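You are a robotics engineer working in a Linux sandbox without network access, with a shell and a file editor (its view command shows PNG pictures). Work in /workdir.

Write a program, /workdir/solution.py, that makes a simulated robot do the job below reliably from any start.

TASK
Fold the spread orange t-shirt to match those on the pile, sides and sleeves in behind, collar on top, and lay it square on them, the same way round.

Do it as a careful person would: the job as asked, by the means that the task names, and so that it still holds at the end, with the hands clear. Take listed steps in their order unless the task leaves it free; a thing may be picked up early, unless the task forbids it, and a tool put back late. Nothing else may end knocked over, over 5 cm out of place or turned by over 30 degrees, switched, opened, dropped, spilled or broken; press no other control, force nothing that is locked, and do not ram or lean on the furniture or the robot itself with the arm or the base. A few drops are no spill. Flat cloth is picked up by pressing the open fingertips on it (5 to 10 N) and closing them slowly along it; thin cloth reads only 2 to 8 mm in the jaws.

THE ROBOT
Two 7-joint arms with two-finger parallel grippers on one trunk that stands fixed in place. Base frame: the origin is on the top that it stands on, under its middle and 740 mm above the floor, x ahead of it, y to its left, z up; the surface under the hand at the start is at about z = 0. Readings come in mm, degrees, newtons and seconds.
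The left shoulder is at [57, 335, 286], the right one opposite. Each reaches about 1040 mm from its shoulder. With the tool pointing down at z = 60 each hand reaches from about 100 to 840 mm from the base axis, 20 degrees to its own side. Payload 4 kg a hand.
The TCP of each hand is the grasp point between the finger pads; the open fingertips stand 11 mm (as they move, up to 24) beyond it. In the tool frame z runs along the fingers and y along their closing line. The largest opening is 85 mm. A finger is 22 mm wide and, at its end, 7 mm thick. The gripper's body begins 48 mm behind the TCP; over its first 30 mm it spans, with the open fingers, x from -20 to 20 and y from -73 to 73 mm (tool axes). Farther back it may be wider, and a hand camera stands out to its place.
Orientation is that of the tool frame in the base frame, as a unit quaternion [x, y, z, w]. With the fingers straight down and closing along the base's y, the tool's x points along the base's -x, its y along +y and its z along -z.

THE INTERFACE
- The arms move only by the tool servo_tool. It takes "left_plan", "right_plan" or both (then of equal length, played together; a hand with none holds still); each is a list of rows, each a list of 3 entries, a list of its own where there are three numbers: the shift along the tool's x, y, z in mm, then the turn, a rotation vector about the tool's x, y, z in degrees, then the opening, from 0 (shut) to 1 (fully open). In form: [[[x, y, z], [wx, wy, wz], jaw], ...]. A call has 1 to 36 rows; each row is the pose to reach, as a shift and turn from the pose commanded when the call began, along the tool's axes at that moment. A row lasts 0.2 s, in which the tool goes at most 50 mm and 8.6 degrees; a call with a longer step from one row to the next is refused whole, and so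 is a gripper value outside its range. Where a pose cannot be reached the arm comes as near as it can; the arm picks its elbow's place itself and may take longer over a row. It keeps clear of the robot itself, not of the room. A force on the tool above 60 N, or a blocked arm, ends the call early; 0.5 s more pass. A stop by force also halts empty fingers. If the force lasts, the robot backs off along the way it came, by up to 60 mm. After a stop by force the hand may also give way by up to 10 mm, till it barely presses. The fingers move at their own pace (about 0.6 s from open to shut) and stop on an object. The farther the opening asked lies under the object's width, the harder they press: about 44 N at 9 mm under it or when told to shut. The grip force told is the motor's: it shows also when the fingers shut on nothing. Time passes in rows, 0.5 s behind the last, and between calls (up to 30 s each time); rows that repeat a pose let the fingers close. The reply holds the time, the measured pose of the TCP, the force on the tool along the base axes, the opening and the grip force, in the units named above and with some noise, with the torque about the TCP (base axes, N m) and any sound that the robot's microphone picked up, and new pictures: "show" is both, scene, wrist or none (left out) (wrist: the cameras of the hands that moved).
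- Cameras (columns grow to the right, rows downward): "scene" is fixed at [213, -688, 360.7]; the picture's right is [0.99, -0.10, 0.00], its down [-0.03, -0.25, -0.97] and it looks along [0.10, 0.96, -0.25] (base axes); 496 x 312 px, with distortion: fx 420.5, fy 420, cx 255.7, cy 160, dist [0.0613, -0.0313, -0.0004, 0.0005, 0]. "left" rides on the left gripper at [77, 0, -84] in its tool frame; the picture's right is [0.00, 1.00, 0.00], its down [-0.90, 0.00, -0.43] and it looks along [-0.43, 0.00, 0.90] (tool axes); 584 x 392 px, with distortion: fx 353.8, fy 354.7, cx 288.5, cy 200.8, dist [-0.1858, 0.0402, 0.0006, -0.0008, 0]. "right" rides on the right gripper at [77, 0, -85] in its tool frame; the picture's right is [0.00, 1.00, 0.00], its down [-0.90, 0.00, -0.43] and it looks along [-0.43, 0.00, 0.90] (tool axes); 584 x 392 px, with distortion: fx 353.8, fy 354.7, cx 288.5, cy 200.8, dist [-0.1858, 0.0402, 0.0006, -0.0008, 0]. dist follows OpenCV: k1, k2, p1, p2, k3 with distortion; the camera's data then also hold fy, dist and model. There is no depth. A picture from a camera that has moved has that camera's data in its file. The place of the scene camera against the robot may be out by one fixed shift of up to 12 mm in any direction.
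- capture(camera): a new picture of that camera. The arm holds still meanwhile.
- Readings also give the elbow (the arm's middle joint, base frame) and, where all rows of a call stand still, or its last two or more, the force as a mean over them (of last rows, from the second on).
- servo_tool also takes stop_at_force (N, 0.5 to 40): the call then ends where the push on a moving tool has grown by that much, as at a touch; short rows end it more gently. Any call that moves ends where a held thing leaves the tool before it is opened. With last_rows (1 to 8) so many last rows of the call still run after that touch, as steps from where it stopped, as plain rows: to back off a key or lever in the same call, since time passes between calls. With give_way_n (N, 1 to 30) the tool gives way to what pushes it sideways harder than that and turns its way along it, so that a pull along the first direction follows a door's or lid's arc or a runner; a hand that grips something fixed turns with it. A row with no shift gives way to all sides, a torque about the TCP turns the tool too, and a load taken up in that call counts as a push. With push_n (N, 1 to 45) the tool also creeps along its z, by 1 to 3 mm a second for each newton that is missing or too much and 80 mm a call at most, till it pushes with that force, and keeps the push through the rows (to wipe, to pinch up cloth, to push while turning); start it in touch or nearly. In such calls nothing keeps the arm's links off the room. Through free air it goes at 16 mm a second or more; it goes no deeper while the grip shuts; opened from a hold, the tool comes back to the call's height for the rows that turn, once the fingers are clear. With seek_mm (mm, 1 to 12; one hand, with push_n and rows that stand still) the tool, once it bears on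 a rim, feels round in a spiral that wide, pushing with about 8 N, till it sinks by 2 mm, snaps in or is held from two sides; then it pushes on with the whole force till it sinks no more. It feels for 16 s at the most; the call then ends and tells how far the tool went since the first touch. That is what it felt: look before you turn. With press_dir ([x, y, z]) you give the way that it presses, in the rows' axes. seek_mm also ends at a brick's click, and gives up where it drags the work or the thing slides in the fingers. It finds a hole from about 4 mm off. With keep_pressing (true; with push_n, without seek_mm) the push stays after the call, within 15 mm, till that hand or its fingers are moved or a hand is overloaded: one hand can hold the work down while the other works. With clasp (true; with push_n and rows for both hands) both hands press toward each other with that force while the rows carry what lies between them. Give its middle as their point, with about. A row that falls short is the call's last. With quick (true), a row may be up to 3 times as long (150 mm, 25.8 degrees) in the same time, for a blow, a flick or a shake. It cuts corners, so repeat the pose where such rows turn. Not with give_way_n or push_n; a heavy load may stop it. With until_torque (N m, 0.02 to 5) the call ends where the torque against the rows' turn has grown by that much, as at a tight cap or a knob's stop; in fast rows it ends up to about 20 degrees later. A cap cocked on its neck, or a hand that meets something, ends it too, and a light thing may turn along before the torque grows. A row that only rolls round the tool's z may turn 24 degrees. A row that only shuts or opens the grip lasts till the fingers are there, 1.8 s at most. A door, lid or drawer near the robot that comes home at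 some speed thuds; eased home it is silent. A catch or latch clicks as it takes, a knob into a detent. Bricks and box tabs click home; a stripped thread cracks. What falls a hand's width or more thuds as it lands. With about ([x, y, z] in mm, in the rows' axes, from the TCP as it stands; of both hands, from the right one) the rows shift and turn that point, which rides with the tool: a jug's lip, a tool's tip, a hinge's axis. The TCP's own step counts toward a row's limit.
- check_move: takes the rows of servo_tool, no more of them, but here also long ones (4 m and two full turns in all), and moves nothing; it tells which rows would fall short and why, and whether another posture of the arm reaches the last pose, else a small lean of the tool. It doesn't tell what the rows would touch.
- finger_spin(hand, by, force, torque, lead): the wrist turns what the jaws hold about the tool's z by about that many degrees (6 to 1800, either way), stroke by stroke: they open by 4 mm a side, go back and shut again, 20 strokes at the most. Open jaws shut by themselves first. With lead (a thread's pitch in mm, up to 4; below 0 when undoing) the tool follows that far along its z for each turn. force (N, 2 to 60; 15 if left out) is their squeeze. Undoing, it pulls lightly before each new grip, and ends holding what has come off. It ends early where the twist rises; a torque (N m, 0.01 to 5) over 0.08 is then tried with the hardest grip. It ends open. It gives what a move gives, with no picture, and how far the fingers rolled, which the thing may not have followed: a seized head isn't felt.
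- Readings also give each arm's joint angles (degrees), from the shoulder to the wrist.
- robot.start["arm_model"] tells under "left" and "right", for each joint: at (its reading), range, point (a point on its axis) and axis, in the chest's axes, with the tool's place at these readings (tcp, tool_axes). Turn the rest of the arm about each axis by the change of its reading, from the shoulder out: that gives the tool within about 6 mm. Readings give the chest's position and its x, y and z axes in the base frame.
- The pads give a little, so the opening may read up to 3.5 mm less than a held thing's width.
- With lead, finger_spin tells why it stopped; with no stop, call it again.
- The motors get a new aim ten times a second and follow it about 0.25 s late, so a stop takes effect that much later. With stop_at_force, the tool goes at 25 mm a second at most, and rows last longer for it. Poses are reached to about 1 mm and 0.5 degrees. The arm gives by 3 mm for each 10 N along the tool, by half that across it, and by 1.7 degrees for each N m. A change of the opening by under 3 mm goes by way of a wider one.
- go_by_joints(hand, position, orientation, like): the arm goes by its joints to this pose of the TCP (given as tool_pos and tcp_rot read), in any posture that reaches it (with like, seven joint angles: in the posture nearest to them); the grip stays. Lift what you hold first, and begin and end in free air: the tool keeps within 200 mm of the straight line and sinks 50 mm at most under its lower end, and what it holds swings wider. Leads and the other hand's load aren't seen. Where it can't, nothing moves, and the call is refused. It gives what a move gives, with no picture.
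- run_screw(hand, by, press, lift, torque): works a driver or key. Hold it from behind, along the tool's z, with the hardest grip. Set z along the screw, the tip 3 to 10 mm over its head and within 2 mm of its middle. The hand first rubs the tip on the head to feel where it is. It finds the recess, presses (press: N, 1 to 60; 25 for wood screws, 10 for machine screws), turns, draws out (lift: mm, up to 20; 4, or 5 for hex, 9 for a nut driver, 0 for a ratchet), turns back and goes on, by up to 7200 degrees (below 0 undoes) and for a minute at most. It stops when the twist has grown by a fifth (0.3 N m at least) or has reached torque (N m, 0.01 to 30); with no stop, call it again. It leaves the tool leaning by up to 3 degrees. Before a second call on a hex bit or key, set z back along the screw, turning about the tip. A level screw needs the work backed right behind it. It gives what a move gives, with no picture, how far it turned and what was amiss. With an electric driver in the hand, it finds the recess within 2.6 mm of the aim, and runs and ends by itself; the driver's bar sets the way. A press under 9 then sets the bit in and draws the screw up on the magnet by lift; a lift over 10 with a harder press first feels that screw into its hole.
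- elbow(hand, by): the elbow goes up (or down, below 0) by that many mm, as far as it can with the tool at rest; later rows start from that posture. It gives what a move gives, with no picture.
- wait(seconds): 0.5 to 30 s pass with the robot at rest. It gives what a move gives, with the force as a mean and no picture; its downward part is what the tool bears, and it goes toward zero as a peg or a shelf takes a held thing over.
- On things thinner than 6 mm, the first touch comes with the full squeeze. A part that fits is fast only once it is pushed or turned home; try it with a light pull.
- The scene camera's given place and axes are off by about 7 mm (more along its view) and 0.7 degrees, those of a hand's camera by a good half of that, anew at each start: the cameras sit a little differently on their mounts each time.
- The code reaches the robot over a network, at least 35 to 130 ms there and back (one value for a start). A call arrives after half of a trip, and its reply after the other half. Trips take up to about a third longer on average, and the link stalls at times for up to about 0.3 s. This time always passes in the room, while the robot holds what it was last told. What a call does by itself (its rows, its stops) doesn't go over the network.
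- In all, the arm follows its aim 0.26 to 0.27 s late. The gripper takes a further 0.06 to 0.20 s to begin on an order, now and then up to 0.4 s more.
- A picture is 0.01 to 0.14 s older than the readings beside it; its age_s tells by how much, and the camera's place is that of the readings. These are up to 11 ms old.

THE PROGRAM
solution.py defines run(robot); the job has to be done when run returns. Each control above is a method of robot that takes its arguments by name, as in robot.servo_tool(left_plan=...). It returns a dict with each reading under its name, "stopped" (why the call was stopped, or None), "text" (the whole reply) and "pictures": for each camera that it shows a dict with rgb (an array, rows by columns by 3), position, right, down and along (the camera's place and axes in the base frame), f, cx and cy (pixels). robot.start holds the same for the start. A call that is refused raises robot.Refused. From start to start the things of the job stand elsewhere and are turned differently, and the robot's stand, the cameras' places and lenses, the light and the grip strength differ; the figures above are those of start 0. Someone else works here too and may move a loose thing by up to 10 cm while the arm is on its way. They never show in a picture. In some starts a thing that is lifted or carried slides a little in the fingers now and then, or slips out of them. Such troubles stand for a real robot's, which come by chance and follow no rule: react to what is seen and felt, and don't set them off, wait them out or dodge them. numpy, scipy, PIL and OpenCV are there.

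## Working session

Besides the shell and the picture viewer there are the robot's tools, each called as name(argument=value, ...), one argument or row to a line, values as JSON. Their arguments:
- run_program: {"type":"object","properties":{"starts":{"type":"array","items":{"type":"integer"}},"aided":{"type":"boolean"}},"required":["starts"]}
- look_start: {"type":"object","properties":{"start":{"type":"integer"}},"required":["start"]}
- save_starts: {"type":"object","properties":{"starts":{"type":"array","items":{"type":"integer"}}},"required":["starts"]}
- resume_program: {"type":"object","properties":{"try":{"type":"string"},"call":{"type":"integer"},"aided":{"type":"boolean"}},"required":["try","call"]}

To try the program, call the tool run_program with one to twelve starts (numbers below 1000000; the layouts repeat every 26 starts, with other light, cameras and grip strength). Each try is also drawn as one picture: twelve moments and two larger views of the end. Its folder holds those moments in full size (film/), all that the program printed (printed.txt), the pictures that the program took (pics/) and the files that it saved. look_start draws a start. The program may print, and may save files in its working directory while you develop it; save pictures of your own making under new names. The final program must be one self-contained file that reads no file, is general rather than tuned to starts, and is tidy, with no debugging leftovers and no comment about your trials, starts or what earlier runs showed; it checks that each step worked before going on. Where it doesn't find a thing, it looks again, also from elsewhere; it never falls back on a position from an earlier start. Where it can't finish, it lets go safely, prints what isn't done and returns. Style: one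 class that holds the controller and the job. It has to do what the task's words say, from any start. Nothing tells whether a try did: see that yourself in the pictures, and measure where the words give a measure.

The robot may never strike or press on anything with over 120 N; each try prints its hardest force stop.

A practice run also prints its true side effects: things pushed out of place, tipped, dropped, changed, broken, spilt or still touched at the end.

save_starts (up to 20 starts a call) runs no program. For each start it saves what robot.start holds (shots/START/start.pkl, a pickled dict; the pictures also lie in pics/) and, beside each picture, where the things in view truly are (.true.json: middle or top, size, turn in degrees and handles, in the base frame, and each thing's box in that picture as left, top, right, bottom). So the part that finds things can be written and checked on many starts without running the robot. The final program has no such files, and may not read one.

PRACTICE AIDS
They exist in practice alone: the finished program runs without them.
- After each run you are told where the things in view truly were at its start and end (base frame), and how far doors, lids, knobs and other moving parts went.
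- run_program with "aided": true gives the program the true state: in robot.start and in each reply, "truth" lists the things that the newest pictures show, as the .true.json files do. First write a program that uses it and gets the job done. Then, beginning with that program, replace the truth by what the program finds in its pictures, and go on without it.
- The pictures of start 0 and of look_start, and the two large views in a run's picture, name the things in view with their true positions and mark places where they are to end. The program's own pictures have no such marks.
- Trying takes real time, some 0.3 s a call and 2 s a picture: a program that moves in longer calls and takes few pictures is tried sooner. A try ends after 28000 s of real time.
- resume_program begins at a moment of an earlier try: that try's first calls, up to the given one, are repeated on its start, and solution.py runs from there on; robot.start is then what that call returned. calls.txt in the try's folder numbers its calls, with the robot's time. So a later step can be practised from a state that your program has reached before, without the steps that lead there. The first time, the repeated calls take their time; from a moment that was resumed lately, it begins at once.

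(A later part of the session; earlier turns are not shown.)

run_program(
  starts=[32,58,84,110,136,162,188,214],
)

```text
start 32: the program ran to its end; ended at 831 s after 331 calls; force stops 0; side effects: none; picture: runs/015_start32/film.png
truly, at the start (base frame, mm): orange t-shirt middle [307.0, 58.0, 2.0]; marker pack middle [470.0, -325.0, 10.0], turned -180.0 degrees; folded orange t-shirt middle [247.0, 517.0, 31.0], turned 80.0 degrees; mini eraser middle [320.0, -325.0, 10.0], turned 176.0 degrees; folded orange t-shirt middle [250.0, 529.0, 10.0], turned 77.0 degrees; magnet pack middle [215.0, -325.0, 9.0], turned -177.0 degrees; brown mailer right inner wall middle [445.0, -421.0, 2.0], turned to 0.0 degrees (shut 90.0, open 0.0)
truly, at the end (base frame, mm): orange t-shirt middle [307.0, 58.0, 2.0]; marker pack middle [470.0, -325.0, 10.0], turned -180.0 degrees; folded orange t-shirt middle [247.0, 517.0, 31.0], turned 80.0 degrees; mini eraser middle [320.0, -325.0, 10.0], turned 176.0 degrees; brown mailer right inner wall middle [445.0, -421.0, 2.0], turned to 0.0 degrees (shut 90.0, open 0.0); folded orange t-shirt middle [250.0, 529.0, 10.0], turned 77.0 degrees; brown mailer right wall top middle [445.0, -455.0, 2.0], turned to 0.0 degrees (shut 90.0, open 0.0); brown mailer right outer wall middle [445.0, -490.0, 2.0], turned to 0.0 degrees (shut 90.0, open 0.0)
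truly, parts that move: brown mailer right inner wall turns from 90 (shut) to 0 (open) degrees: 0 at the start, 0 to 0 on the way, 0 at the end; brown mailer right wall top turns from 90 (shut) to 0 (open) degrees: 0 at the start, 0 to 0 on the way, 0 at the end; brown mailer right back ear turns from 90 (shut) to 0 (open) degrees: 0 at the start, 0 to 0 on the way, 0 at the end; brown mailer right outer wall turns from 90 (shut) to 0 (open) degrees: 0 at the start, 0 to 0 on the way, 0 at the end; brown mailer right front ear turns from 90 (shut) to 0 (open) degrees: -0 at the start, -0 to -0 on the way, -0 at the end; brown mailer front wall turns from 90 (shut) to 0 (open) degrees: 0 at the start, 0 to 0 on the way, 0 at the end

start 58: the program ran to its end; ended at 158 s after 64 calls; force stops 0; side effects: none; picture: runs/015_start58/film.png
truly, at the start (base frame, mm): orange t-shirt middle [307.0, 59.0, 2.0]; marker pack middle [470.0, -325.0, 10.0], turned -180.0 degrees; mini eraser middle [320.0, -325.0, 10.0], turned 176.0 degrees; magnet pack middle [215.0, -325.0, 9.0], turned -177.0 degrees; brown mailer right inner wall middle [445.0, -421.0, 2.0], turned to 0.0 degrees (shut 90.0, open 0.0); folded orange t-shirt middle [247.0, 517.0, 31.0], turned 80.0 degrees; folded orange t-shirt middle [250.0, 529.0, 10.0], turned 77.0 degrees; brown mailer right wall top middle [445.0, -455.0, 2.0], turned to 0.0 degrees (shut 90.0, open 0.0)
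truly, at the end (base frame, mm): orange t-shirt middle [307.0, 59.0, 2.0]; marker pack middle [470.0, -325.0, 10.0], turned -180.0 degrees; folded orange t-shirt middle [247.0, 517.0, 31.0], turned 80.0 degrees; mini eraser middle [320.0, -325.0, 10.0], turned 176.0 degrees; brown mailer right inner wall middle [445.0, -421.0, 2.0], turned to 0.0 degrees (shut 90.0, open 0.0); brown mailer right wall top middle [445.0, -455.0, 2.0], turned to 0.0 degrees (shut 90.0, open 0.0); folded orange t-shirt middle [250.0, 529.0, 10.0], turned 77.0 degrees; brown mailer right outer wall middle [445.0, -490.0, 2.0], turned to 0.0 degrees (shut 90.0, open 0.0)
truly, parts that move: brown mailer right inner wall turns from 90 (shut) to 0 (open) degrees: 0 at the start, 0 to 0 on the way, 0 at the end; brown mailer right wall top turns from 90 (shut) to 0 (open) degrees: 0 at the start, 0 to 0 on the way, 0 at the end; brown mailer right outer wall turns from 90 (shut) to 0 (open) degrees: 0 at the start, 0 to 0 on the way, 0 at the end; brown mailer right lid wing turns from 90 (shut) to 0 (open) degrees: 0 at the start, 0 to 0 on the way, 0 at the end; brown mailer right front ear turns from 90 (shut) to 0 (open) degrees: -0 at the start, -0 to -0 on the way, -0 at the end; brown mailer lid turns from 90 (shut) to 0 (open) degrees: -0 at the start, -0 to -0 on the way, -0 at the end; brown mailer tuck flap turns from 90 (shut) to 0 (open) degrees: -0 at the start, -0 to -0 on the way, -0 at the end

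start 84: the program ran to its end; ended at 339 s after 130 calls; force stops 0; side effects: none; picture: runs/015_start84/film.png
truly, at the start (base frame, mm): orange t-shirt middle [307.0, 59.0, 2.0]; marker pack middle [470.0, -325.0, 10.0], turned -180.0 degrees; mini eraser middle [320.0, -325.0, 10.0], turned 176.0 degrees; folded orange t-shirt middle [247.0, 517.0, 31.0], turned 80.0 degrees; folded orange t-shirt middle [250.0, 529.0, 10.0], turned 77.0 degrees; magnet pack middle [215.0, -325.0, 9.0], turned -177.0 degrees; brown mailer right inner wall middle [445.0, -421.0, 2.0], turned to 0.0 degrees (shut 90.0, open 0.0); brown mailer right wall top middle [445.0, -455.0, 2.0], turned to 0.0 degrees (shut 90.0, open 0.0)
truly, at the end (base frame, mm): orange t-shirt middle [307.0, 59.0, 2.0]; marker pack middle [470.0, -325.0, 10.0], turned -180.0 degrees; mini eraser middle [320.0, -325.0, 10.0], turned 176.0 degrees; brown mailer right inner wall middle [445.0, -421.0, 2.0], turned to 0.0 degrees (shut 90.0, open 0.0); folded orange t-shirt middle [247.0, 517.0, 31.0], turned 80.0 degrees; brown mailer right wall top middle [445.0, -455.0, 2.0], turned to 0.0 degrees (shut 90.0, open 0.0); brown mailer right outer wall middle [445.0, -490.0, 2.0], turned to 0.0 degrees (shut 90.0, open 0.0); folded orange t-shirt middle [250.0, 529.0, 10.0], turned 77.0 degrees; brown mailer right back ear middle [353.0, -497.0, 2.0], turned to 0.0 degrees (shut 90.0, open 0.0); brown mailer right front ear middle [537.0, -497.0, 2.0], turned to -0.0 degrees (shut 90.0, open 0.0); magnet pack middle [215.0, -325.0, 9.0], turned -177.0 degrees
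truly, parts that move: brown mailer right inner wall turns from 90 (shut) to 0 (open) degrees: 0 at the start, 0 to 0 on the way, 0 at the end; brown mailer right wall top turns from 90 (shut) to 0 (open) degrees: 0 at the start, 0 to 0 on the way, 0 at the end; brown mailer right outer wall turns from 90 (shut) to 0 (open) degrees: 0 at the start, 0 to 0 on the way, 0 at the end; brown mailer right front ear turns from 90 (shut) to 0 (open) degrees: -0 at the start, -0 to -0 on the way, -0 at the end; brown mailer front wall turns from 90 (shut) to 0 (open) degrees: 0 at the start, 0 to 0 on the way, 0 at the end; brown mailer right back ear turns from 90 (shut) to 0 (open) degrees: 0 at the start, 0 to 0 on the way, 0 at the end

start 110: the program ran to its end; ended at 823 s after 332 calls; force stops 0; side effects: none; picture: runs/015_start110/film.png
truly, at the start (base frame, mm): orange t-shirt middle [307.0, 58.0, 2.0]; folded orange t-shirt middle [247.0, 517.0, 31.0], turned 80.0 degrees; folded orange t-shirt middle [250.0, 529.0, 10.0], turned 77.0 degrees; mini eraser middle [320.0, -325.0, 10.0], turned 176.0 degrees; marker pack middle [470.0, -325.0, 10.0], turned -180.0 degrees; magnet pack middle [215.0, -325.0, 9.0], turned -177.0 degrees
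truly, at the end (base frame, mm): orange t-shirt middle [307.0, 58.0, 2.0]; marker pack middle [470.0, -325.0, 10.0], turned -180.0 degrees; brown mailer right inner wall middle [445.0, -421.0, 2.0], turned to 0.0 degrees (shut 90.0, open 0.0); mini eraser middle [320.0, -325.0, 10.0], turned 176.0 degrees; brown mailer right wall top middle [445.0, -455.0, 2.0], turned to 0.0 degrees (shut 90.0, open 0.0); brown mailer right outer wall middle [445.0, -490.0, 2.0], turned to 0.0 degrees (shut 90.0, open 0.0); brown mailer right back ear middle [353.0, -498.0, 2.0], turned to 0.0 degrees (shut 90.0, open 0.0); brown mailer right front ear middle [537.0, -498.0, 2.0], turned to -0.0 degrees (shut 90.0, open 0.0); magnet pack middle [215.0, -325.0, 9.0], turned -177.0 degrees; folded orange t-shirt middle [247.0, 517.0, 31.0], turned 80.0 degrees; brown mailer right lid wing middle [260.0, -510.0, 2.0], turned to 0.0 degrees (shut 90.0, open 0.0); folded orange t-shirt middle [250.0, 529.0, 10.0], turned 77.0 degrees; brown mailer middle [445.0, -620.0, 2.0], turned 90.0 degrees; brown mailer back wall middle [352.0, -620.0, 2.0], turned to -0.0 degrees (shut 90.0, open 0.0); brown mailer front wall middle [538.0, -620.0, 2.0], turned to 0.0 degrees (shut 90.0, open 0.0)
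truly, parts that move: brown mailer right inner wall turns from 90 (shut) to 0 (open) degrees: 0 at the start, 0 to 0 on the way, 0 at the end; brown mailer right wall top turns from 90 (shut) to 0 (open) degrees: 0 at the start, 0 to 0 on the way, 0 at the end; brown mailer right outer wall turns from 90 (shut) to 0 (open) degrees: 0 at the start, 0 to 0 on the way, 0 at the end; brown mailer right front ear turns from 90 (shut) to 0 (open) degrees: -0 at the start, -0 to -0 on the way, -0 at the end; brown mailer front wall turns from 90 (shut) to 0 (open) degrees: 0 at the start, 0 to 0 on the way, 0 at the end; brown mailer right back ear turns from 90 (shut) to 0 (open) degrees: 0 at the start, 0 to 0 on the way, 0 at the end; brown mailer right lid wing turns from 90 (shut) to 0 (open) degrees: 0 at the start, 0 to 0 on the way, 0 at the end; brown mailer back wall turns from 90 (shut) to 0 (open) degrees: -0 at the start, -0 to -0 on the way, -0 at the end

start 136: the program ran to its end; ended at 179 s after 66 calls; force stops 0; side effects: none; picture: runs/015_start136/film.png
truly, at the start (base frame, mm): orange t-shirt middle [307.0, 59.0, 2.0]; folded orange t-shirt middle [247.0, 517.0, 31.0], turned 80.0 degrees; folded orange t-shirt middle [250.0, 529.0, 10.0], turned 77.0 degrees; mini eraser middle [320.0, -325.0, 10.0], turned 176.0 degrees; marker pack middle [470.0, -325.0, 10.0], turned -180.0 degrees; magnet pack middle [215.0, -325.0, 9.0], turned -177.0 degrees
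truly, at the end (base frame, mm): orange t-shirt middle [307.0, 59.0, 2.0]; marker pack middle [470.0, -325.0, 10.0], turned -180.0 degrees; folded orange t-shirt middle [247.0, 517.0, 31.0], turned 80.0 degrees; mini eraser middle [320.0, -325.0, 10.0], turned 176.0 degrees; brown mailer right inner wall middle [445.0, -421.0, 2.0], turned to 0.0 degrees (shut 90.0, open 0.0); brown mailer right wall top middle [445.0, -455.0, 2.0], turned to 0.0 degrees (shut 90.0, open 0.0); folded orange t-shirt middle [250.0, 529.0, 10.0], turned 77.0 degrees; brown mailer right outer wall middle [445.0, -490.0, 2.0], turned to 0.0 degrees (shut 90.0, open 0.0); brown mailer right back ear middle [353.0, -497.0, 2.0], turned to 0.0 degrees (shut 90.0, open 0.0); brown mailer right front ear middle [537.0, -497.0, 2.0], turned to -0.0 degrees (shut 90.0, open 0.0); magnet pack middle [215.0, -325.0, 9.0], turned -177.0 degrees
truly, parts that move: brown mailer right inner wall turns from 90 (shut) to 0 (open) degrees: 0 at the start, 0 to 0 on the way, 0 at the end; brown mailer right wall top turns from 90 (shut) to 0 (open) degrees: 0 at the start, 0 to 0 on the way, 0 at the end; brown mailer right back ear turns from 90 (shut) to 0 (open) degrees: 0 at the start, 0 to 0 on the way, 0 at the end; brown mailer right outer wall turns from 90 (shut) to 0 (open) degrees: 0 at the start, 0 to 0 on the way, 0 at the end; brown mailer right front ear turns from 90 (shut) to 0 (open) degrees: -0 at the start, -0 to -0 on the way, -0 at the end; brown mailer front wall turns from 90 (shut) to 0 (open) degrees: 0 at the start, 0 to 0 on the way, 0 at the end

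start 162: the program ran to its end; ended at 336 s after 131 calls; force stops 0; side effects: none; picture: runs/015_start162/film.png
truly, at the start (base frame, mm): orange t-shirt middle [307.0, 59.0, 2.0]; mini eraser middle [320.0, -325.0, 10.0], turned 176.0 degrees; folded orange t-shirt middle [247.0, 517.0, 31.0], turned 80.0 degrees; marker pack middle [470.0, -325.0, 10.0], turned -180.0 degrees; folded orange t-shirt middle [250.0, 529.0, 10.0], turned 77.0 degrees; magnet pack middle [215.0, -325.0, 9.0], turned -177.0 degrees
truly, at the end (base frame, mm): orange t-shirt middle [307.0, 59.0, 2.0]; marker pack middle [470.0, -325.0, 10.0], turned -180.0 degrees; folded orange t-shirt middle [247.0, 517.0, 31.0], turned 80.0 degrees; mini eraser middle [320.0, -325.0, 10.0], turned 176.0 degrees; brown mailer right inner wall middle [445.0, -421.0, 2.0], turned to 0.0 degrees (shut 90.0, open 0.0); brown mailer right wall top middle [445.0, -455.0, 2.0], turned to 0.0 degrees (shut 90.0, open 0.0); folded orange t-shirt middle [250.0, 529.0, 10.0], turned 77.0 degrees; brown mailer right outer wall middle [445.0, -490.0, 2.0], turned to 0.0 degrees (shut 90.0, open 0.0); brown mailer right back ear middle [353.0, -497.0, 2.0], turned to 0.0 degrees (shut 90.0, open 0.0); brown mailer right front ear middle [537.0, -497.0, 2.0], turned to -0.0 degrees (shut 90.0, open 0.0); magnet pack middle [215.0, -325.0, 9.0], turned -177.0 degrees
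truly, parts that move: brown mailer right inner wall turns from 90 (shut) to 0 (open) degrees: 0 at the start, 0 to 0 on the way, 0 at the end; brown mailer right wall top turns from 90 (shut) to 0 (open) degrees: 0 at the start, 0 to 0 on the way, 0 at the end; brown mailer right outer wall turns from 90 (shut) to 0 (open) degrees: 0 at the start, 0 to 0 on the way, 0 at the end; brown mailer right front ear turns from 90 (shut) to 0 (open) degrees: -0 at the start, -0 to -0 on the way, -0 at the end; brown mailer front wall turns from 90 (shut) to 0 (open) degrees: 0 at the start, 0 to 0 on the way, 0 at the end; brown mailer right back ear turns from 90 (shut) to 0 (open) degrees: 0 at the start, 0 to 0 on the way, 0 at the end

start 188: the program ran to its end; ended at 168 s after 66 calls; force stops 0; side effects: none; picture: runs/015_start188/film.png
truly, at the start (base frame, mm): orange t-shirt middle [307.0, 58.0, 2.0]; marker pack middle [470.0, -325.0, 10.0], turned -180.0 degrees; mini eraser middle [320.0, -325.0, 10.0], turned 176.0 degrees; folded orange t-shirt middle [247.0, 517.0, 31.0], turned 80.0 degrees; magnet pack middle [215.0, -325.0, 9.0], turned -177.0 degrees; brown mailer right inner wall middle [445.0, -421.0, 2.0], turned to 0.0 degrees (shut 90.0, open 0.0); folded orange t-shirt middle [250.0, 529.0, 10.0], turned 77.0 degrees; brown mailer right wall top middle [445.0, -455.0, 2.0], turned to 0.0 degrees (shut 90.0, open 0.0)
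truly, at the end (base frame, mm): orange t-shirt middle [307.0, 58.0, 2.0]; folded orange t-shirt middle [247.0, 517.0, 31.0], turned 80.0 degrees; marker pack middle [470.0, -325.0, 10.0], turned -180.0 degrees; mini eraser middle [320.0, -325.0, 10.0], turned 176.0 degrees; brown mailer right inner wall middle [445.0, -421.0, 2.0], turned to 0.0 degrees (shut 90.0, open 0.0); folded orange t-shirt middle [250.0, 529.0, 10.0], turned 77.0 degrees; brown mailer right wall top middle [445.0, -455.0, 2.0], turned to 0.0 degrees (shut 90.0, open 0.0); brown mailer right outer wall middle [445.0, -490.0, 2.0], turned to 0.0 degrees (shut 90.0, open 0.0)
truly, parts that move: brown mailer right inner wall turns from 90 (shut) to 0 (open) degrees: 0 at the start, 0 to 0 on the way, 0 at the end; brown mailer right wall top turns from 90 (shut) to 0 (open) degrees: 0 at the start, 0 to 0 on the way, 0 at the end; brown mailer right back ear turns from 90 (shut) to 0 (open) degrees: 0 at the start, 0 to 0 on the way, 0 at the end; brown mailer right outer wall turns from 90 (shut) to 0 (open) degrees: 0 at the start, 0 to 0 on the way, 0 at the end; brown mailer right front ear turns from 90 (shut) to 0 (open) degrees: -0 at the start, -0 to -0 on the way, -0 at the end; brown mailer front wall turns from 90 (shut) to 0 (open) degrees: 0 at the start, 0 to 0 on the way, 0 at the end

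start 214: the program ran to its end; ended at 159 s after 65 calls; force stops 0; side effects: none; picture: runs/015_start214/film.png
truly, at the start (base frame, mm): orange t-shirt middle [307.0, 59.0, 2.0]; folded orange t-shirt middle [247.0, 517.0, 31.0], turned 80.0 degrees; mini eraser middle [320.0, -325.0, 10.0], turned 176.0 degrees; folded orange t-shirt middle [250.0, 529.0, 10.0], turned 77.0 degrees; marker pack middle [470.0, -325.0, 10.0], turned -180.0 degrees; magnet pack middle [215.0, -325.0, 9.0], turned -177.0 degrees
truly, at the end (base frame, mm): orange t-shirt middle [307.0, 59.0, 2.0]; marker pack middle [470.0, -325.0, 10.0], turned -180.0 degrees; mini eraser middle [320.0, -325.0, 10.0], turned 176.0 degrees; brown mailer right inner wall middle [445.0, -421.0, 2.0], turned to 0.0 degrees (shut 90.0, open 0.0); folded orange t-shirt middle [247.0, 517.0, 31.0], turned 80.0 degrees; brown mailer right wall top middle [445.0, -455.0, 2.0], turned to 0.0 degrees (shut 90.0, open 0.0); brown mailer right outer wall middle [445.0, -490.0, 2.0], turned to 0.0 degrees (shut 90.0, open 0.0); folded orange t-shirt middle [250.0, 529.0, 10.0], turned 77.0 degrees; brown mailer right back ear middle [353.0, -497.0, 2.0], turned to 0.0 degrees (shut 90.0, open 0.0); brown mailer right front ear middle [537.0, -497.0, 2.0], turned to -0.0 degrees (shut 90.0, open 0.0); magnet pack middle [215.0, -325.0, 9.0], turned -177.0 degrees
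truly, parts that move: brown mailer right inner wall turns from 90 (shut) to 0 (open) degrees: 0 at the start, 0 to 0 on the way, 0 at the end; brown mailer right wall top turns from 90 (shut) to 0 (open) degrees: 0 at the start, 0 to 0 on the way, 0 at the end; brown mailer right outer wall turns from 90 (shut) to 0 (open) degrees: 0 at the start, 0 to 0 on the way, 0 at the end; brown mailer right front ear turns from 90 (shut) to 0 (open) degrees: -0 at the start, -0 to -0 on the way, -0 at the end; brown mailer front wall turns from 90 (shut) to 0 (open) degrees: 0 at the start, 0 to 0 on the way, 0 at the end; brown mailer right back ear turns from 90 (shut) to 0 (open) degrees: 0 at the start, 0 to 0 on the way, 0 at the end
```

```bash
cd /workdir; for r in runs/015*; do echo == $r; grep -A2 "^ODD" $r/log.txt | grep -v "^--" | head -6 | cut -c1-250;  grep "^CASE\|^OK\|^FAIL\|^STUCK\|^NEAR" $r/log.txt | cut -c1-150; done
```

```text
== runs/015_start110
ODD let_go run <module> 32 None ['left hand out of reach, approached as far as the arm can: row 5 (row 5: joint 6 at its end (1 is at the shoulder); short by 8.0 mm and 0.0 degrees)']
       l [282.4,470.4,445.5,60.1,0.,24.9] Fz -0.4 w 84.1 gf 0.1 [-64,12,-29,75,-6,118,153]
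       r [427.6,-341.1,403.1,-130.1,-0.2,0.5] Fz 0.2 w 84.1 gf 0.0 [-31,10,-36,80,5,92,46]
ODD let_go run <module> 30 None ['left hand out of reach, approached as far as the arm can: row 1 (row 1: joint 6 at its end (1 is at the shoulder); short by 14.0 mm and 0.0 degrees)']
       l [282.4,470.8,447.7,60.,-0.,25.1] Fz 0.3 w 84.1 gf 0.0 [-74,14,-43,74,-4,118,148]
       r [427.4,-340.6,414.5,-130.1,-0.2,0.4] Fz -0.4 w 84.1 gf 0.1 [-31,10,-36,78,5,94,46]
CASE 246 0 [280.2,-33.8,23.5] [262.5,433.9,32.8]
OK 82
CASE 246 1 [285.8,20.2,-9.4] [374.4,388.8,12.4]
OK 170
CASE 246 2 [311.4,-14.7,21.] [331.4,393.9,9.1]
OK 262
CASE 246 3 [270.3,29.1,22.8] [294.,385.9,10.]
OK 347
CASE 246 4 [305.,20.2,25.3] [378.7,463.4,15.]
OK 424
== runs/015_start136
ODD let_go run <module> 52 None ['left hand out of reach, approached as far as the arm can: row 4 (row 4: joint 6 at its end (1 is at the shoulder); short by 6.0 mm and 0.0 degrees)']
       l [287.3,531.5,426.,59.9,0.4,24.8] Fz -0.8 w 85.2 gf 0.1 [-42,16,8,71,-7,117,168]
       r [429.1,-339.5,380.6,-129.9,-0.3,-0.1] Fz -0.7 w 85.2 gf 0.0 [-16,8,-17,84,2,88,49]
ODD let_go run <module> 49 None ['left hand out of reach, approached as far as the arm can: row 1 (row 1: joint 6 at its end (1 is at the shoulder); short by 11.0 mm and 0.0 degrees)']
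       l [287.9,532.1,428.7,60.1,0.3,24.9] Fz -0.2 w 85.2 gf 0.0 [-53,16,-8,70,-4,118,163]
       r [428.8,-339.4,392.5,-129.9,-0.3,-0.1] Fz 0.2 w 85.2 gf 0.0 [-16,8,-17,82,2,90,49]
CASE 4002 0 [307.3,32.8,19.2] [265.,495.8,16.9]
OK 88
STUCK the arms cannot reach where they are needed
== runs/015_start162
ODD let_go run <module> 7 None ['left hand out of reach, approached as far as the arm can: row 6 (row 6: joint 6 at its end (1 is at the shoulder); short by 7.0 mm and 0.0 degrees)']
       l [363.8,391.,470.,60.1,-0.1,24.8] Fz -0.2 w 83.6 gf 0.0 [-54,18,-44,65,-7,118,127]
       r [430.7,-340.2,427.1,-129.8,0.,0.1] Fz -0.3 w 82.9 gf 0.1 [-35,11,-43,75,8,97,44]
ODD let_go run <module> 53 None ['left hand out of reach, approached as far as the arm can: row 4 (row 4: joint 6 at its end (1 is at the shoulder); short by 6.0 mm and 0.0 degrees)']
       l [280.8,542.6,425.2,60.1,0.3,24.9] Fz 0.4 w 83.7 gf 0.1 [-47,16,2,70,-6,118,168]
       r [429.7,-339.5,381.,-129.9,-0.,-0.1] Fz 0.2 w 84.9 gf 0.1 [-28,10,-32,84,5,88,46]
CASE 2225 0 [279.8,-70.1,22.9] [343.1,357.3,-3.4]
OK 80
CASE 2225 1 [305.8,61.6,-8.1] [260.,506.4,-18.1]
OK 170
STUCK the arms cannot reach where they are needed
== runs/015_start188
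ODD let_go run <module> 42 None ['left hand out of reach, approached as far as the arm can: row 5 (row 5: joint 6 at its end (1 is at the shoulder); short by 19.0 mm and 0.0 degrees)']
       l [252.1,507.5,435.2,59.9,0.1,24.9] Fz 0.8 w 82.9 gf 0.1 [-42,10,9,77,-6,117,169]
       r [430.2,-340.7,402.4,-129.8,-0.4,0.] Fz -0.1 w 83.5 gf 0.1 [-51,18,-69,79,17,94,34]
ODD let_go run <module> 41 None ['left hand out of reach, approached as far as the arm can: row 1 (row 1: joint 6 at its end (1 is at the shoulder); short by 20.0 mm and 0.0 degrees)']
       l [252.1,507.3,435.9,59.9,0.1,24.9] Fz 0.3 w 82.9 gf 0.1 [-47,10,2,77,-5,118,168]
       r [430.6,-339.6,413.9,-129.8,-0.3,-0.1] Fz -0.4 w 83.5 gf 0.0 [-50,18,-69,77,17,96,34]
CASE 1506 0 [266.5,54.9,20.5] [230.7,471.,-33.]
OK 84
STUCK the arms cannot reach where they are needed
== runs/015_start214
ODD let_go run <module> 55 None ['left hand out of reach, approached as far as the arm can: row 4 (row 4: joint 6 at its end (1 is at the shoulder); short by 7.0 mm and 0.0 degrees)']
       l [306.4,537.,424.2,60.2,0.1,24.8] Fz 0.3 w 83.6 gf 0.1 [-52,19,-10,68,-5,117,161]
       r [430.2,-340.,379.,-129.9,-0.3,-0.] Fz -0.5 w 83.5 gf 0.0 [-27,10,-31,84,5,88,46]
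ODD let_go run <module> 53 None ['left hand out of reach, approached as far as the arm can: row 1 (row 1: joint 6 at its end (1 is at the shoulder); short by 14.0 mm and 0.0 degrees)']
       l [306.2,537.1,426.,60.2,0.,24.9] Fz 0.4 w 83.6 gf 0.0 [-61,20,-24,67,-2,118,156]
       r [430.2,-340.2,391.3,-129.9,-0.3,-0.] Fz -0.9 w 83.5 gf 0.1 [-27,10,-31,82,5,90,47]
CASE 2064 0 [312.2,47.2,22.5] [285.1,501.2,14.2]
OK 76
STUCK the arms cannot reach where they are needed
== runs/015_start32
ODD let_go run <module> 34 None ['left hand out of reach, approached as far as the arm can: row 5 (row 5: joint 6 at its end (1 is at the shoulder); short by 11.0 mm and 0.0 degrees)']
       l [267.3,447.1,444.8,60.3,0.2,25.] Fz 0.0 w 84.8 gf 0.0 [-26,6,17,81,-10,118,160]
       r [432.8,-340.3,402.5,-129.6,0.,0.] Fz -0.7 w 85.5 gf 0.1 [-49,18,-66,79,16,94,36]
ODD let_go run <module> 18 None ['left hand out of reach, approached as far as the arm can: row 2 (row 2: joint 6 at its end (1 is at the shoulder); short by 16.0 mm and 2.0 degrees)']
       l [266.7,447.4,461.3,60.4,-1.4,23.8] Fz 0.7 w 84.8 gf 0.0 [-98,28,-96,76,7,118,120]
       r [433.8,-340.5,428.8,-129.6,-0.1,0.] Fz 0.4 w 85.5 gf 0.0 [-48,18,-66,74,16,99,36]
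CASE 820 0 [324.7,14.3,17.4] [248.,385.8,13.8]
OK 81
CASE 820 1 [296.1,28.9,15.9] [244.5,411.6,10.]
OK 171
CASE 820 2 [319.5,-21.4,21.7] [338.3,378.9,-22.5]
OK 264
CASE 820 3 [263.1,-7.2,20.2] [293.4,377.,-8.8]
OK 350
CASE 820 4 [274.6,25.8,19.9] [292.,449.5,-27.3]
OK 430
STUCK the arms cannot reach where they are needed
== runs/015_start58
ODD let_go run <module> 42 None ['left hand out of reach, approached as far as the arm can: row 5 (row 5: joint 6 at its end (1 is at the shoulder); short by 19.0 mm and 0.0 degrees)']
       l [356.8,482.6,435.4,60.3,0.,25.1] Fz 0.2 w 85.4 gf 0.2 [-54,21,-29,64,-4,117,143]
       r [427.4,-340.5,403.,-129.9,-0.,0.3] Fz 0.4 w 84.6 gf 0.1 [-51,17,-68,80,15,94,36]
ODD let_go run <module> 40 None ['left hand out of reach, approached as far as the arm can: row 1 (row 1: joint 6 at its end (1 is at the shoulder); short by 19.0 mm and 0.0 degrees)']
       l [356.7,482.9,437.4,60.3,0.,25.1] Fz 0.0 w 85.4 gf 0.0 [-57,22,-35,64,-3,118,141]
       r [428.2,-340.9,413.1,-129.9,-0.1,0.] Fz 0.7 w 84.6 gf 0.2 [-51,17,-68,78,16,96,36]
CASE 2241 0 [314.7,15.,22.7] [334.8,447.4,-6.9]
OK 79
STUCK the arms cannot reach where they are needed
== runs/015_start84
ODD let_go run <module> 57 None ['left hand out of reach, approached as far as the arm can: row 4 (row 4: joint 6 at its end (1 is at the shoulder); short by 9.0 mm and 0.0 degrees)']
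       l [338.9,526.5,420.9,60.3,-0.1,25.2] Fz 0.7 w 83.7 gf 0.0 [-48,21,-9,65,-6,117,157]
       r [431.4,-341.2,378.4,-129.6,0.2,0.4] Fz -0.2 w 83.2 gf 0.0 [-56,23,-80,84,23,92,28]
ODD let_go run <module> 55 None ['left hand out of reach, approached as far as the arm can: row 1 (row 1: joint 6 at its end (1 is at the shoulder); short by 15.0 mm and 0.0 degrees)']
       l [339.1,526.,423.1,60.3,-0.1,25.2] Fz -0.5 w 83.7 gf 0.1 [-55,22,-21,64,-4,118,152]
       r [430.4,-341.3,389.9,-129.6,0.1,0.3] Fz 1.0 w 83.2 gf 0.0 [-56,23,-80,82,23,94,28]
CASE 298 0 [310.,-70.5,17.4] [327.1,331.5,2.8]
OK 83
CASE 298 1 [319.9,60.3,8.6] [317.8,490.1,4.1]
OK 167
STUCK the arms cannot reach where they are needed
```

```bash
cd /workdir; ls; ls dev runs | head -80; wc -l dev/core.py solution.py
```

```text
dev
pics
runs
shots
solution.py
start0
tmp
dev:
air.py
base.py
clear.py
core.py
core_012.py
core_015.py
e1.py
e2.py
e3.py
e4.py
e5.py
e6.py
e7.py
ed.py
exp.py
fake.py
faults.py
fk.py
lean.py
lib6.py
lib7.py
mkfault.py
off.py
rand.py
sim.py
simf.py
vis.py
where.py
where2.py
wrap.py

runs:
003_start0
004_start0
005_start0
006_start0
006_start3
006_start5
007_start0
007_start1
007_start10
007_start11
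007_start2
007_start3
007_start4
007_start5
007_start6
007_start7
007_start8
007_start9
009_start1
009_start105
009_start131
009_start157
009_start183
009_start209
009_start235
009_start261
009_start27
009_start287
009_start53
009_start79
010_start1
010_start105
010_start131
010_start157
010_start183
010_start209
010_start235
010_start261
010_start27
010_start287
010_start53
010_start79
011_start235
012_start312
012_start313
012_start315
012_start316
  858 dev/core.py
  989 solution.py
 1847 total
```

```bash
cd /workdir; sed -n 1,420p dev/core.py
```

```text
"""Folds a t-shirt that lies spread on its face and lays it, face up, on a pile of folded ones.

Both sides are folded in with their sleeves and the hem is folded up to the collar. The packet is
then slid half round, lifted by its folded end, so that it hangs, and laid down on its other face.

Lengths are in mm and angles in degrees.
A pose is (x, y, z, yaw, roll, pitch, jaw). At yaw the hand's camera looks along heading(yaw); roll
points the fingers along their closing line and pitch points them toward the camera's side.
A lie says how a shirt lies: (x, y, yaw, left, right, end), that is the point between its collar
tips, the direction from there to the hem, and how far from that point its three folds run.
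"""
from types import SimpleNamespace

import cv2
import numpy as np
from scipy import ndimage
from scipy.optimize import least_squares
from scipy.spatial.transform import Rotation

Z, YAW, ROLL, PITCH, JAW = 2, 3, 4, 5, 6
TURN, LEFT, RIGHT, END = 2, 3, 4, 5

# The robot.
SIDE = {"left": 1, "right": -1}
HAND = {1: "left", -1: "right"}
SHOULDER = {hand: np.array([60.0, 330.0 * side, 286.0]) for hand, side in SIDE.items()}
DOWN = np.diag([-1.0, 1.0, -1.0])
OPENING = 85.0
FINGERTIP = 23.5
CAMERA = np.array([77.0, 0.0, -85.0])
SIGHT = np.array([-0.431, 0.0, 0.902])
WRIST = np.array([0.0, 0.0, -310.0])
WRIST_REACH = (285.0, 710.0)
UPPER_ARM = 421.0
FOREARM = 314.0
CALL_ROWS = 21
# Points of the hand, and how far each keeps from the upright axis through a shoulder.
CLEARANCES = (((0, 0, -20), 105), ((0, 0, -80), 125), (CAMERA, 105), ((0, 0, -160), 135),
              ((0, 0, -240), 135))
LEANS = np.mgrid[-80:81:2, -70:71:2].reshape(2, -1).T.astype(float)
LEAN_AXES = Rotation.from_euler("XY", LEANS, degrees=True).as_matrix() @ DOWN

# The shirt: half of its outline from the neck to the hem, along and across it.
OUTLINE = np.array([(14, 0), (12, 26), (6, 44), (0, 54), (40, 137), (104, 254), (198, 202),
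                    (182, 166), (449, 166)], float)
SLEEVE_TIP, CUFF_CORNER, HEM_CORNER = OUTLINE[5], OUTLINE[6], OUTLINE[8]
SPREAD = (300.0, 300.0, 500.0)
FOLDED = (87.0, 87.0, 234.0)
ON_PILE = (90.0, 90.0, 212.0)
PRINT_AT = 138.0
PRINT_HALF = (66.0, 66.0)
PACKET_TOP = 18.0
PILE_TOP = 42.0
GRIP_SPAN = 70.0

# The map of the table that pictures are laid onto.
CELL = 2.0
GRID = np.moveaxis(np.mgrid[0:760:CELL, -760:760:CELL], 0, -1)


def heading(angle):
    return np.array([np.cos(np.radians(angle)), np.sin(np.radians(angle))])


def bearing(vector):
    return np.degrees(np.arctan2(vector[1], vector[0]))


def wrapped(angle, around=0.0, period=360.0):
    return around + (angle - around + period / 2) % period - period / 2


def plane_axes(angle):
    return np.array([heading(angle), heading(angle + 90)])


def tool_axes(pose):
    return Rotation.from_euler("ZXY", pose[YAW:JAW], degrees=True).as_matrix() @ DOWN


def shifted(pose, by=(0, 0, 0), jaw=None):
    return np.r_[pose[:3] + by, pose[YAW:JAW], pose[JAW] if jaw is None else jaw]


def wrist_of(pose):
    return pose[:3] + tool_axes(pose) @ WRIST


def point_on(lie, along, across=0.0):
    return lie[:2] + np.array([along, across]) @ plane_axes(lie[TURN])


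def middle_of(lie):
    return point_on(lie, min(lie[END], HEM_CORNER[0]) / 2)


def lie_at(point, along, yaw, folds):
    """The lie whose middle line passes through point, that far from the collar."""
    return np.r_[point - along * heading(yaw), yaw, folds]


def alike(lie, other, shift, turn):
    return (np.linalg.norm(middle_of(lie) - middle_of(other)) < shift
            and abs(wrapped(lie[TURN] - other[TURN])) < turn)


def arch(x, power):
    """Falls from 1 at x = 0 to 0 at |x| = 1; under a circle, it leaves held cloth slack."""
    return (1 - min(abs(x), 1.0) ** power) ** (1 / power)


class ShirtFolder:
    def __init__(self, robot):
        self.robot = robot
        self.reply = None
        self.pose = {hand: np.array([0, 0, 0, 130 * side, 0, 0, 1.0]) for hand, side in SIDE.items()}
        self.read(robot.start)
        self.holding = set()
        self.mount_error = {hand: np.zeros(3) for hand in SIDE}
        self.rim_distance = self.outline_distances()
        self.shirt = None
        self.seen_twice = False
        self.pile = None
        self.pile_print = None
        self.pile_side = 1

    # ---------------------------------------------------------------- moving

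    def read(self, reply):
        self.reply = reply
        for hand, pose in self.pose.items():
            axes = Rotation.from_quat(reply[hand + "_tcp_rot"]).as_matrix()
            yaw, roll, pitch = Rotation.from_matrix(axes @ DOWN).as_euler("ZXY", degrees=True)
            self.pose[hand] = np.r_[reply[hand + "_tool_pos"], wrapped(yaw, pose[YAW]), roll, pitch,
                                    pose[JAW]]

    def gripping(self):
        return {hand for hand in self.holding if self.reply[hand + "_gripper_width"] > 1.0}

    def rows_through(self, paths, step, jaw_step):
        """Cuts the hands' paths, in step with each other, into rows that the arms accept."""
        hands = list(paths)
        rows = [np.array([self.pose[hand] for hand in hands])]
        for goal in np.stack([paths[hand] for hand in hands], axis=1):
            change = np.abs(goal - rows[-1])
            turn = np.hypot(change[:, YAW] + change[:, PITCH], change[:, ROLL])
            count = max(np.linalg.norm(change[:, :3], axis=1).max() / step, turn.max() / 8.2,
                        change[:, JAW].max() / jaw_step, 1)
            rows += list(np.linspace(rows[-1], goal, int(np.ceil(count - 1e-6)) + 1)[1:])
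        return dict(zip(hands, np.stack(rows[1:], axis=1)))

    def play(self, paths, step=45.0, jaw_step=1.0, **options):
        """Sends the paths to the arms until a call is stopped; gives the rows it cut them into."""
        rows = self.rows_through(paths, step, jaw_step)
        origin = dict(self.pose)
        total = len(next(iter(rows.values())))
        for first in range(0, total, CALL_ROWS):
            plans = {}
            for hand in rows:
                axes = tool_axes(origin[hand]).T
                part = rows[hand][first:first + CALL_ROWS]
                plans[hand + "_plan"] = [
                    [(axes @ (pose[:3] - origin[hand][:3])).tolist(),
                     Rotation.from_matrix(axes @ tool_axes(pose)).as_rotvec(degrees=True).tolist(),
                     float(np.clip(pose[JAW], 0, 1))] for pose in part]
                origin[hand] = self.pose[hand] = part[-1]
            self.read(self.robot.servo_tool(**plans, **options))
            if self.reply["stopped"] or self.gaps(rows)[:first + CALL_ROWS][-1] > 18:
                break
        return rows

    def gaps(self, rows):
        """How far the hands are from each row, with a degree counting as 2 mm."""
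        return np.max([np.linalg.norm((rows[hand] - self.pose[hand]) * [1, 1, 1, 2, 2, 2, 0], axis=1)
                       for hand in rows], axis=0)

    def move(self, paths, step=45.0, jaw_step=1.0):
        """Takes the hands along their paths. Gives what is left of them if the cloth slips."""
        paths = {hand: list(path) + [path[-1]] for hand, path in paths.items()}
        for _ in range(3):
            rows = self.play(paths, step, jaw_step)
            gaps = self.gaps(rows)
            paths = {hand: rows[hand][min(np.argmin(gaps) + 1, len(gaps) - 2):] for hand in rows}
            if self.gripping() != self.holding:
                self.holding = self.gripping()
                return paths
            if gaps[-1] < 8:
                return None
            if self.reply["stopped"]:
                raise RuntimeError(f"the arms were stopped ({self.reply['stopped']})")
        if gaps[-1] > 30:
            raise RuntimeError("the arms cannot reach where they are needed")
        return None

    def move_on(self, paths, step):
        """Takes the hands to the ends of their paths, even if one of them loses the cloth."""
        while paths:
            paths = self.move(paths, step)

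    @staticmethod
    def set_out(hand, pose):
        """The pose, moved out so far that the upper arm leans forward; upright, the shoulder spins."""
        out = wrist_of(pose) - SHOULDER[hand] - (0, 0, UPPER_ARM)
        needed = np.sqrt(max((FOREARM + 55) ** 2 - out[2] ** 2, 0))
        return shifted(pose, np.r_[out[:2] * max(needed / np.linalg.norm(out[:2]) - 1, 0), 0])

    def travel(self, *stops):
        """Moves empty hands through the stops, clear above the cloth; a stop has a pose per hand."""
        for first_try in (True, False):
            paths = {hand: [shifted(self.pose[hand], (0, 0, max(0, 125 - self.pose[hand][Z])))]
                     for hand in stops[0]}
            for stop in stops:
                for hand, path in paths.items():
                    way = np.linspace(path[-1], stop[hand], 7)
                    path += [self.set_out(hand, pose) for pose in way[1:-1]] + [stop[hand]]
            try:
                return self.move(paths)
            except RuntimeError:
                if self.reply["stopped"] or not first_try:
                    raise
                self.straighten()

    def reaching(self, hand, tip, yaw, lean=(0, 0), jaw=0.0, roll_weight=1.0):
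        """The pose with the fingertips at tip, as near to the wanted lean as the arm has room for.

        lean is the level direction that the fingers point in, as long as their angle from plumb.
        """
        turn = Rotation.from_euler("z", yaw, degrees=True).as_matrix()
        axes = turn @ LEAN_AXES
        centres = tip - FINGERTIP * axes[:, :, 2]
        forward, sideways = plane_axes(yaw) @ np.asarray(lean, float)
        cost = np.hypot(roll_weight * (LEANS[:, 0] - sideways), LEANS[:, 1] + forward)

        def from_column(point, owner):
            return np.linalg.norm((centres + axes @ np.asarray(point) - SHOULDER[owner])[:, :2], axis=1)

        reach = np.linalg.norm(centres + axes @ WRIST - SHOULDER[hand], axis=1)
        cost += np.abs(reach - np.clip(reach, *WRIST_REACH))
        cost += np.maximum(0, 210 - from_column(WRIST, HAND[-SIDE[hand]]))
        for point, gap in CLEARANCES:
            cost += sum(np.maximum(0, gap - from_column(point, owner)) for owner in SIDE)
        best = np.argmin(cost)
        lowest_edge = (0, 0, 11 * abs(axes[best, 2, 0]))
        return np.r_[centres[best] + lowest_edge, yaw, LEANS[best], jaw]

    def resting(self, hand):
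        side = SIDE[hand]
        return np.array([430, 340 * side, 330, 130 * side, 0, 0, 1.0])

    def straighten(self):
        """Gives each raised, empty arm its usual posture again: elbow up, wrist clear of its stops."""
        for hand, side in SIDE.items():
            joints = self.reply[hand + "_joint angles"]
            yaw = side * self.pose[hand][YAW]
            wound = abs(joints[6] - (180 - yaw)) > 150
            if joints[1] > 0 and -60 < joints[2] < 25 and joints[5] > 0 and not wound:
                continue
            yaw = np.clip(yaw, 30, 200)
            pose = np.array([450, 280 * side, 310, yaw * side, 0, 0, self.pose[hand][JAW]])
            try:
                reply = self.robot.go_by_joints(
                    hand=hand, position=pose[:3].tolist(), like=[-8, 20, -20, 85, 8, 78, float(165 - yaw)],
                    orientation=Rotation.from_matrix(tool_axes(pose)).as_quat().tolist())
            except self.robot.Refused:
                continue
            self.pose[hand] = pose
            self.read(reply)

    # ---------------------------------------------------------------- handling cloth

    def pushing(self, hand, force):
        return {"push_n": force, "press_dir": (-tool_axes(self.pose[hand])[2]).tolist()}

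    def press(self, hand, force):
        """Lowers the hand until it bears on what is under it."""
        for _ in range(4):
            self.play({hand: [self.pose[hand]] * 6}, **self.pushing(hand, force))
            if self.reply[hand + "_ft_force"][2] > 0.6 * force:
                return True
        return False

    def edge_grip(self, hand, edge, outward, yaw, opening, lean=(0, 0), floor=0.0, thick=4.0):
        """Plans a pinch with one finger just off the edge and the other one on the cloth."""
        tip = edge - (opening / 2 - 4) * outward
        pose = self.reaching(hand, np.r_[tip, floor + thick], yaw, lean, opening / OPENING, 50.0)
        draw = -(opening / 2 - 5.5) * outward
        return SimpleNamespace(pose=pose, draw=draw, held=tip + draw, outward=outward, yaw=yaw,
                               lean=np.array([-pose[PITCH], pose[ROLL]]) @ plane_axes(yaw))

    def pinch(self, hand, grip):
        """Presses on the cloth and shuts the fingers so that the inner one stays where it is."""
        for force, deeper in ((7.5, 0.0), (9.5, 6.0)):
            pose = shifted(grip.pose, np.r_[-deeper * grip.outward, 6])
            self.move({hand: [pose]})
            if self.press(hand, force):
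                self.play({hand: [shifted(self.pose[hand], np.r_[grip.draw, 0], jaw=0.13)]},
                          jaw_step=0.06, **self.pushing(hand, force))
                self.play({hand: [shifted(self.pose[hand], jaw=0.0)]})
                self.holding.add(hand)
                self.holding = self.gripping()
                if hand in self.holding:
                    return True
            self.move({hand: [shifted(self.pose[hand], (0, 0, 25)), shifted(pose, (0, 0, 25))]})
        return False

    def take(self, grips, height):
        """Pinches the cloth with each hand, if it still lies where it was seen."""
        self.straighten()
        hovers = {hand: shifted(grip.pose, (0, 0, 100)) for hand, grip in grips.items()}
        # A hand that crosses over stays on its own side until it is low enough to pass under the other arm.
        waits = {hand: shifted(pose, (0, SIDE[hand] * max(0, -40 - SIDE[hand] * pose[1]), 0))
                 for hand, pose in hovers.items()}
        self.travel(waits, hovers)
        if not self.seen_twice and not self.unmoved(self.view(grips, height)):
            return False
        self.move({hand: [shifted(grip.pose, (0, 0, 30))] for hand, grip in grips.items()})
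        if all(self.pinch(hand, grip) for hand, grip in grips.items()):
            return True
        self.let_go(grips)
        return False

    def let_go(self, hands, onward=(0, 0), jaw=0.25):
        """Opens the fingers a little and draws them out, brushing the edge onward."""
        self.holding = set()
        paths = {}
        for hand in hands:
            opened = shifted(self.pose[hand], jaw=max(jaw, self.pose[hand][JAW]))
            drawn = shifted(opened, np.r_[onward, 0] - 28 * tool_axes(opened)[:, 2])
            paths[hand] = [opened, drawn, shifted(drawn, (0, 0, 70))]
        self.move(paths, step=25, jaw_step=0.12)

    def fold_path(self, hand, grip, normal, line, slack, low, end_lean, drag=0.0, roll_weight=1.0):
        """Poses that carry a pinched edge over to its mirror place across a fold.

        The fold runs where point @ normal equals line. The cloth is first drawn outward by drag.
        """
        radius = grip.held @ normal - line
        swing = 2 * wrapped(bearing(normal) - bearing(grip.outward))
        path = [self.reaching(hand, np.r_[grip.held + drag * t * normal, 4 + 26 * t], grip.yaw, grip.lean)
                for t in (0.25, 0.5, 0.75, 1.0) if drag]
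        start = 30.0 if drag else 3.0
        for t in np.linspace(0, 1, 14)[1:]:
            out = np.cos(np.pi * t)
            place = grip.held + (drag - (2 * radius - slack) * (1 - out) / 2) * normal
            height = max(start + (low - start) * t, 0.95 * radius * arch(out, 1.4))
            lean = grip.lean + t * t * (end_lean - grip.lean)
            path.append(self.reaching(hand, np.r_[place, height], grip.yaw + swing * t, lean,
                                      roll_weight=roll_weight))
        return path

    # ---------------------------------------------------------------- seeing

    @staticmethod
    def outline_distances():
        """Signed distances from the spread shirt's outline, per mm, with the collar at [200, 450]."""
        polygon = np.r_[OUTLINE, OUTLINE[::-1] * [1, -1]] + [200, 450]
        inside = cv2.fillPoly(np.zeros((850, 901), np.uint8), [polygon[:, ::-1].astype(np.int32)], 1)
        return ndimage.distance_transform_edt(1 - inside) - ndimage.distance_transform_edt(inside)

    def beyond(self, lie, points):
        """How far points are outside the outline of a shirt that lies so; below 0 inside it."""
        along, across = np.moveaxis((points - lie[:2]) @ plane_axes(lie[TURN]).T, -1, 0)
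        spread = ndimage.map_coordinates(self.rim_distance, [along + 200, across + 450], order=1,
                                         mode="nearest")
        return np.max([spread, across - lie[LEFT], -across - lie[RIGHT], along - lie[END]], axis=0)

    @staticmethod
    def project(picture, points):
        """The column and row of each point in a picture, and whether the picture holds it."""
        rays = points - picture["position"]
        depth = np.maximum(rays @ picture["along"], 1.0)
        x, y = rays @ picture["right"] / depth, rays @ picture["down"] / depth
        k1, k2, p1, p2, k3 = picture.get("dist", np.zeros(5))
        r2 = np.minimum(x * x + y * y, 2.0)
        bulge = 1 + r2 * (k1 + r2 * (k2 + r2 * k3))
        column = picture["cx"] + picture["f"] * (x * bulge + 2 * p1 * x * y + p2 * (r2 + 2 * x * x))
        row = picture["cy"] + picture.get("fy", picture["f"]) * (
            y * bulge + 2 * p2 * x * y + p1 * (r2 + 2 * y * y))
        rows, columns = picture["rgb"].shape[:2]
        held = (r2 < 1.8) & (column > 1) & (column < columns - 2) & (row > 1) & (row < rows - 2)
        return column.astype(np.float32), row.astype(np.float32), held

    @staticmethod
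    def tints(rgb):
        """Log ratios of red to green and of green to blue, with the grey of the table as zero."""
        light = np.log(cv2.GaussianBlur(rgb, (0, 0), 0.8).astype(np.float32) + 2)
        tints = light[..., :2] - light[..., 1:]
        for spread in (0.28, 0.15):
            grey = (np.abs(tints).max(axis=2) < spread) & (light[..., 1] > 3.6)
            if grey.mean() > 0.03:
                tints -= np.median(tints[grey], axis=0)
        return tints

    def hidden(self, viewer, eye, points):
        """Which points the fingers or the other hand cover, as seen from the viewer's camera."""
        rays = points - eye
        rays /= np.linalg.norm(rays, axis=-1, keepdims=True)
        covered = np.zeros(points.shape[:-1], bool)
        for hand, pose in self.pose.items():
            gap = self.reply[hand + "_gripper_width"] / 2
            tip = FINGERTIP - 12.5 * (2 * gap / OPENING) ** 2
            balls = [((0, side * (gap + out), tip - back), radius) for side in (1, -1)
                     for out, back, radius in ((4, 6, 16), (6, 22, 19), (14, 44, 28), (28, 62, 30))]
            if hand != viewer:
                balls += [(CAMERA, 50)] + [((0, 0, -back), 65) for back in range(60, 361, 60)]
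            for place, radius in balls:
                centre = pose[:3] + tool_axes(pose) @ place - eye
                covered |= rays @ centre > np.sqrt(max(centre @ centre - radius ** 2, 0.0))
        return covered

    def view(self, hands, height):
        """Takes pictures and lays them onto the map, as if all they show were at this height.

        cloth is 1 on orange cloth, -1 beside it and 0 where nothing is seen; rims lists the points
        on its borders for each camera; tint shows the print.
        """
        points = np.dstack([GRID, np.full(GRID.shape[:2], height)])
        cloth, rims = np.zeros(GRID.shape[:2], np.float32), {}
        for hand in hands:
            picture = dict(self.robot.capture(camera=hand)["pictures"][hand])
```

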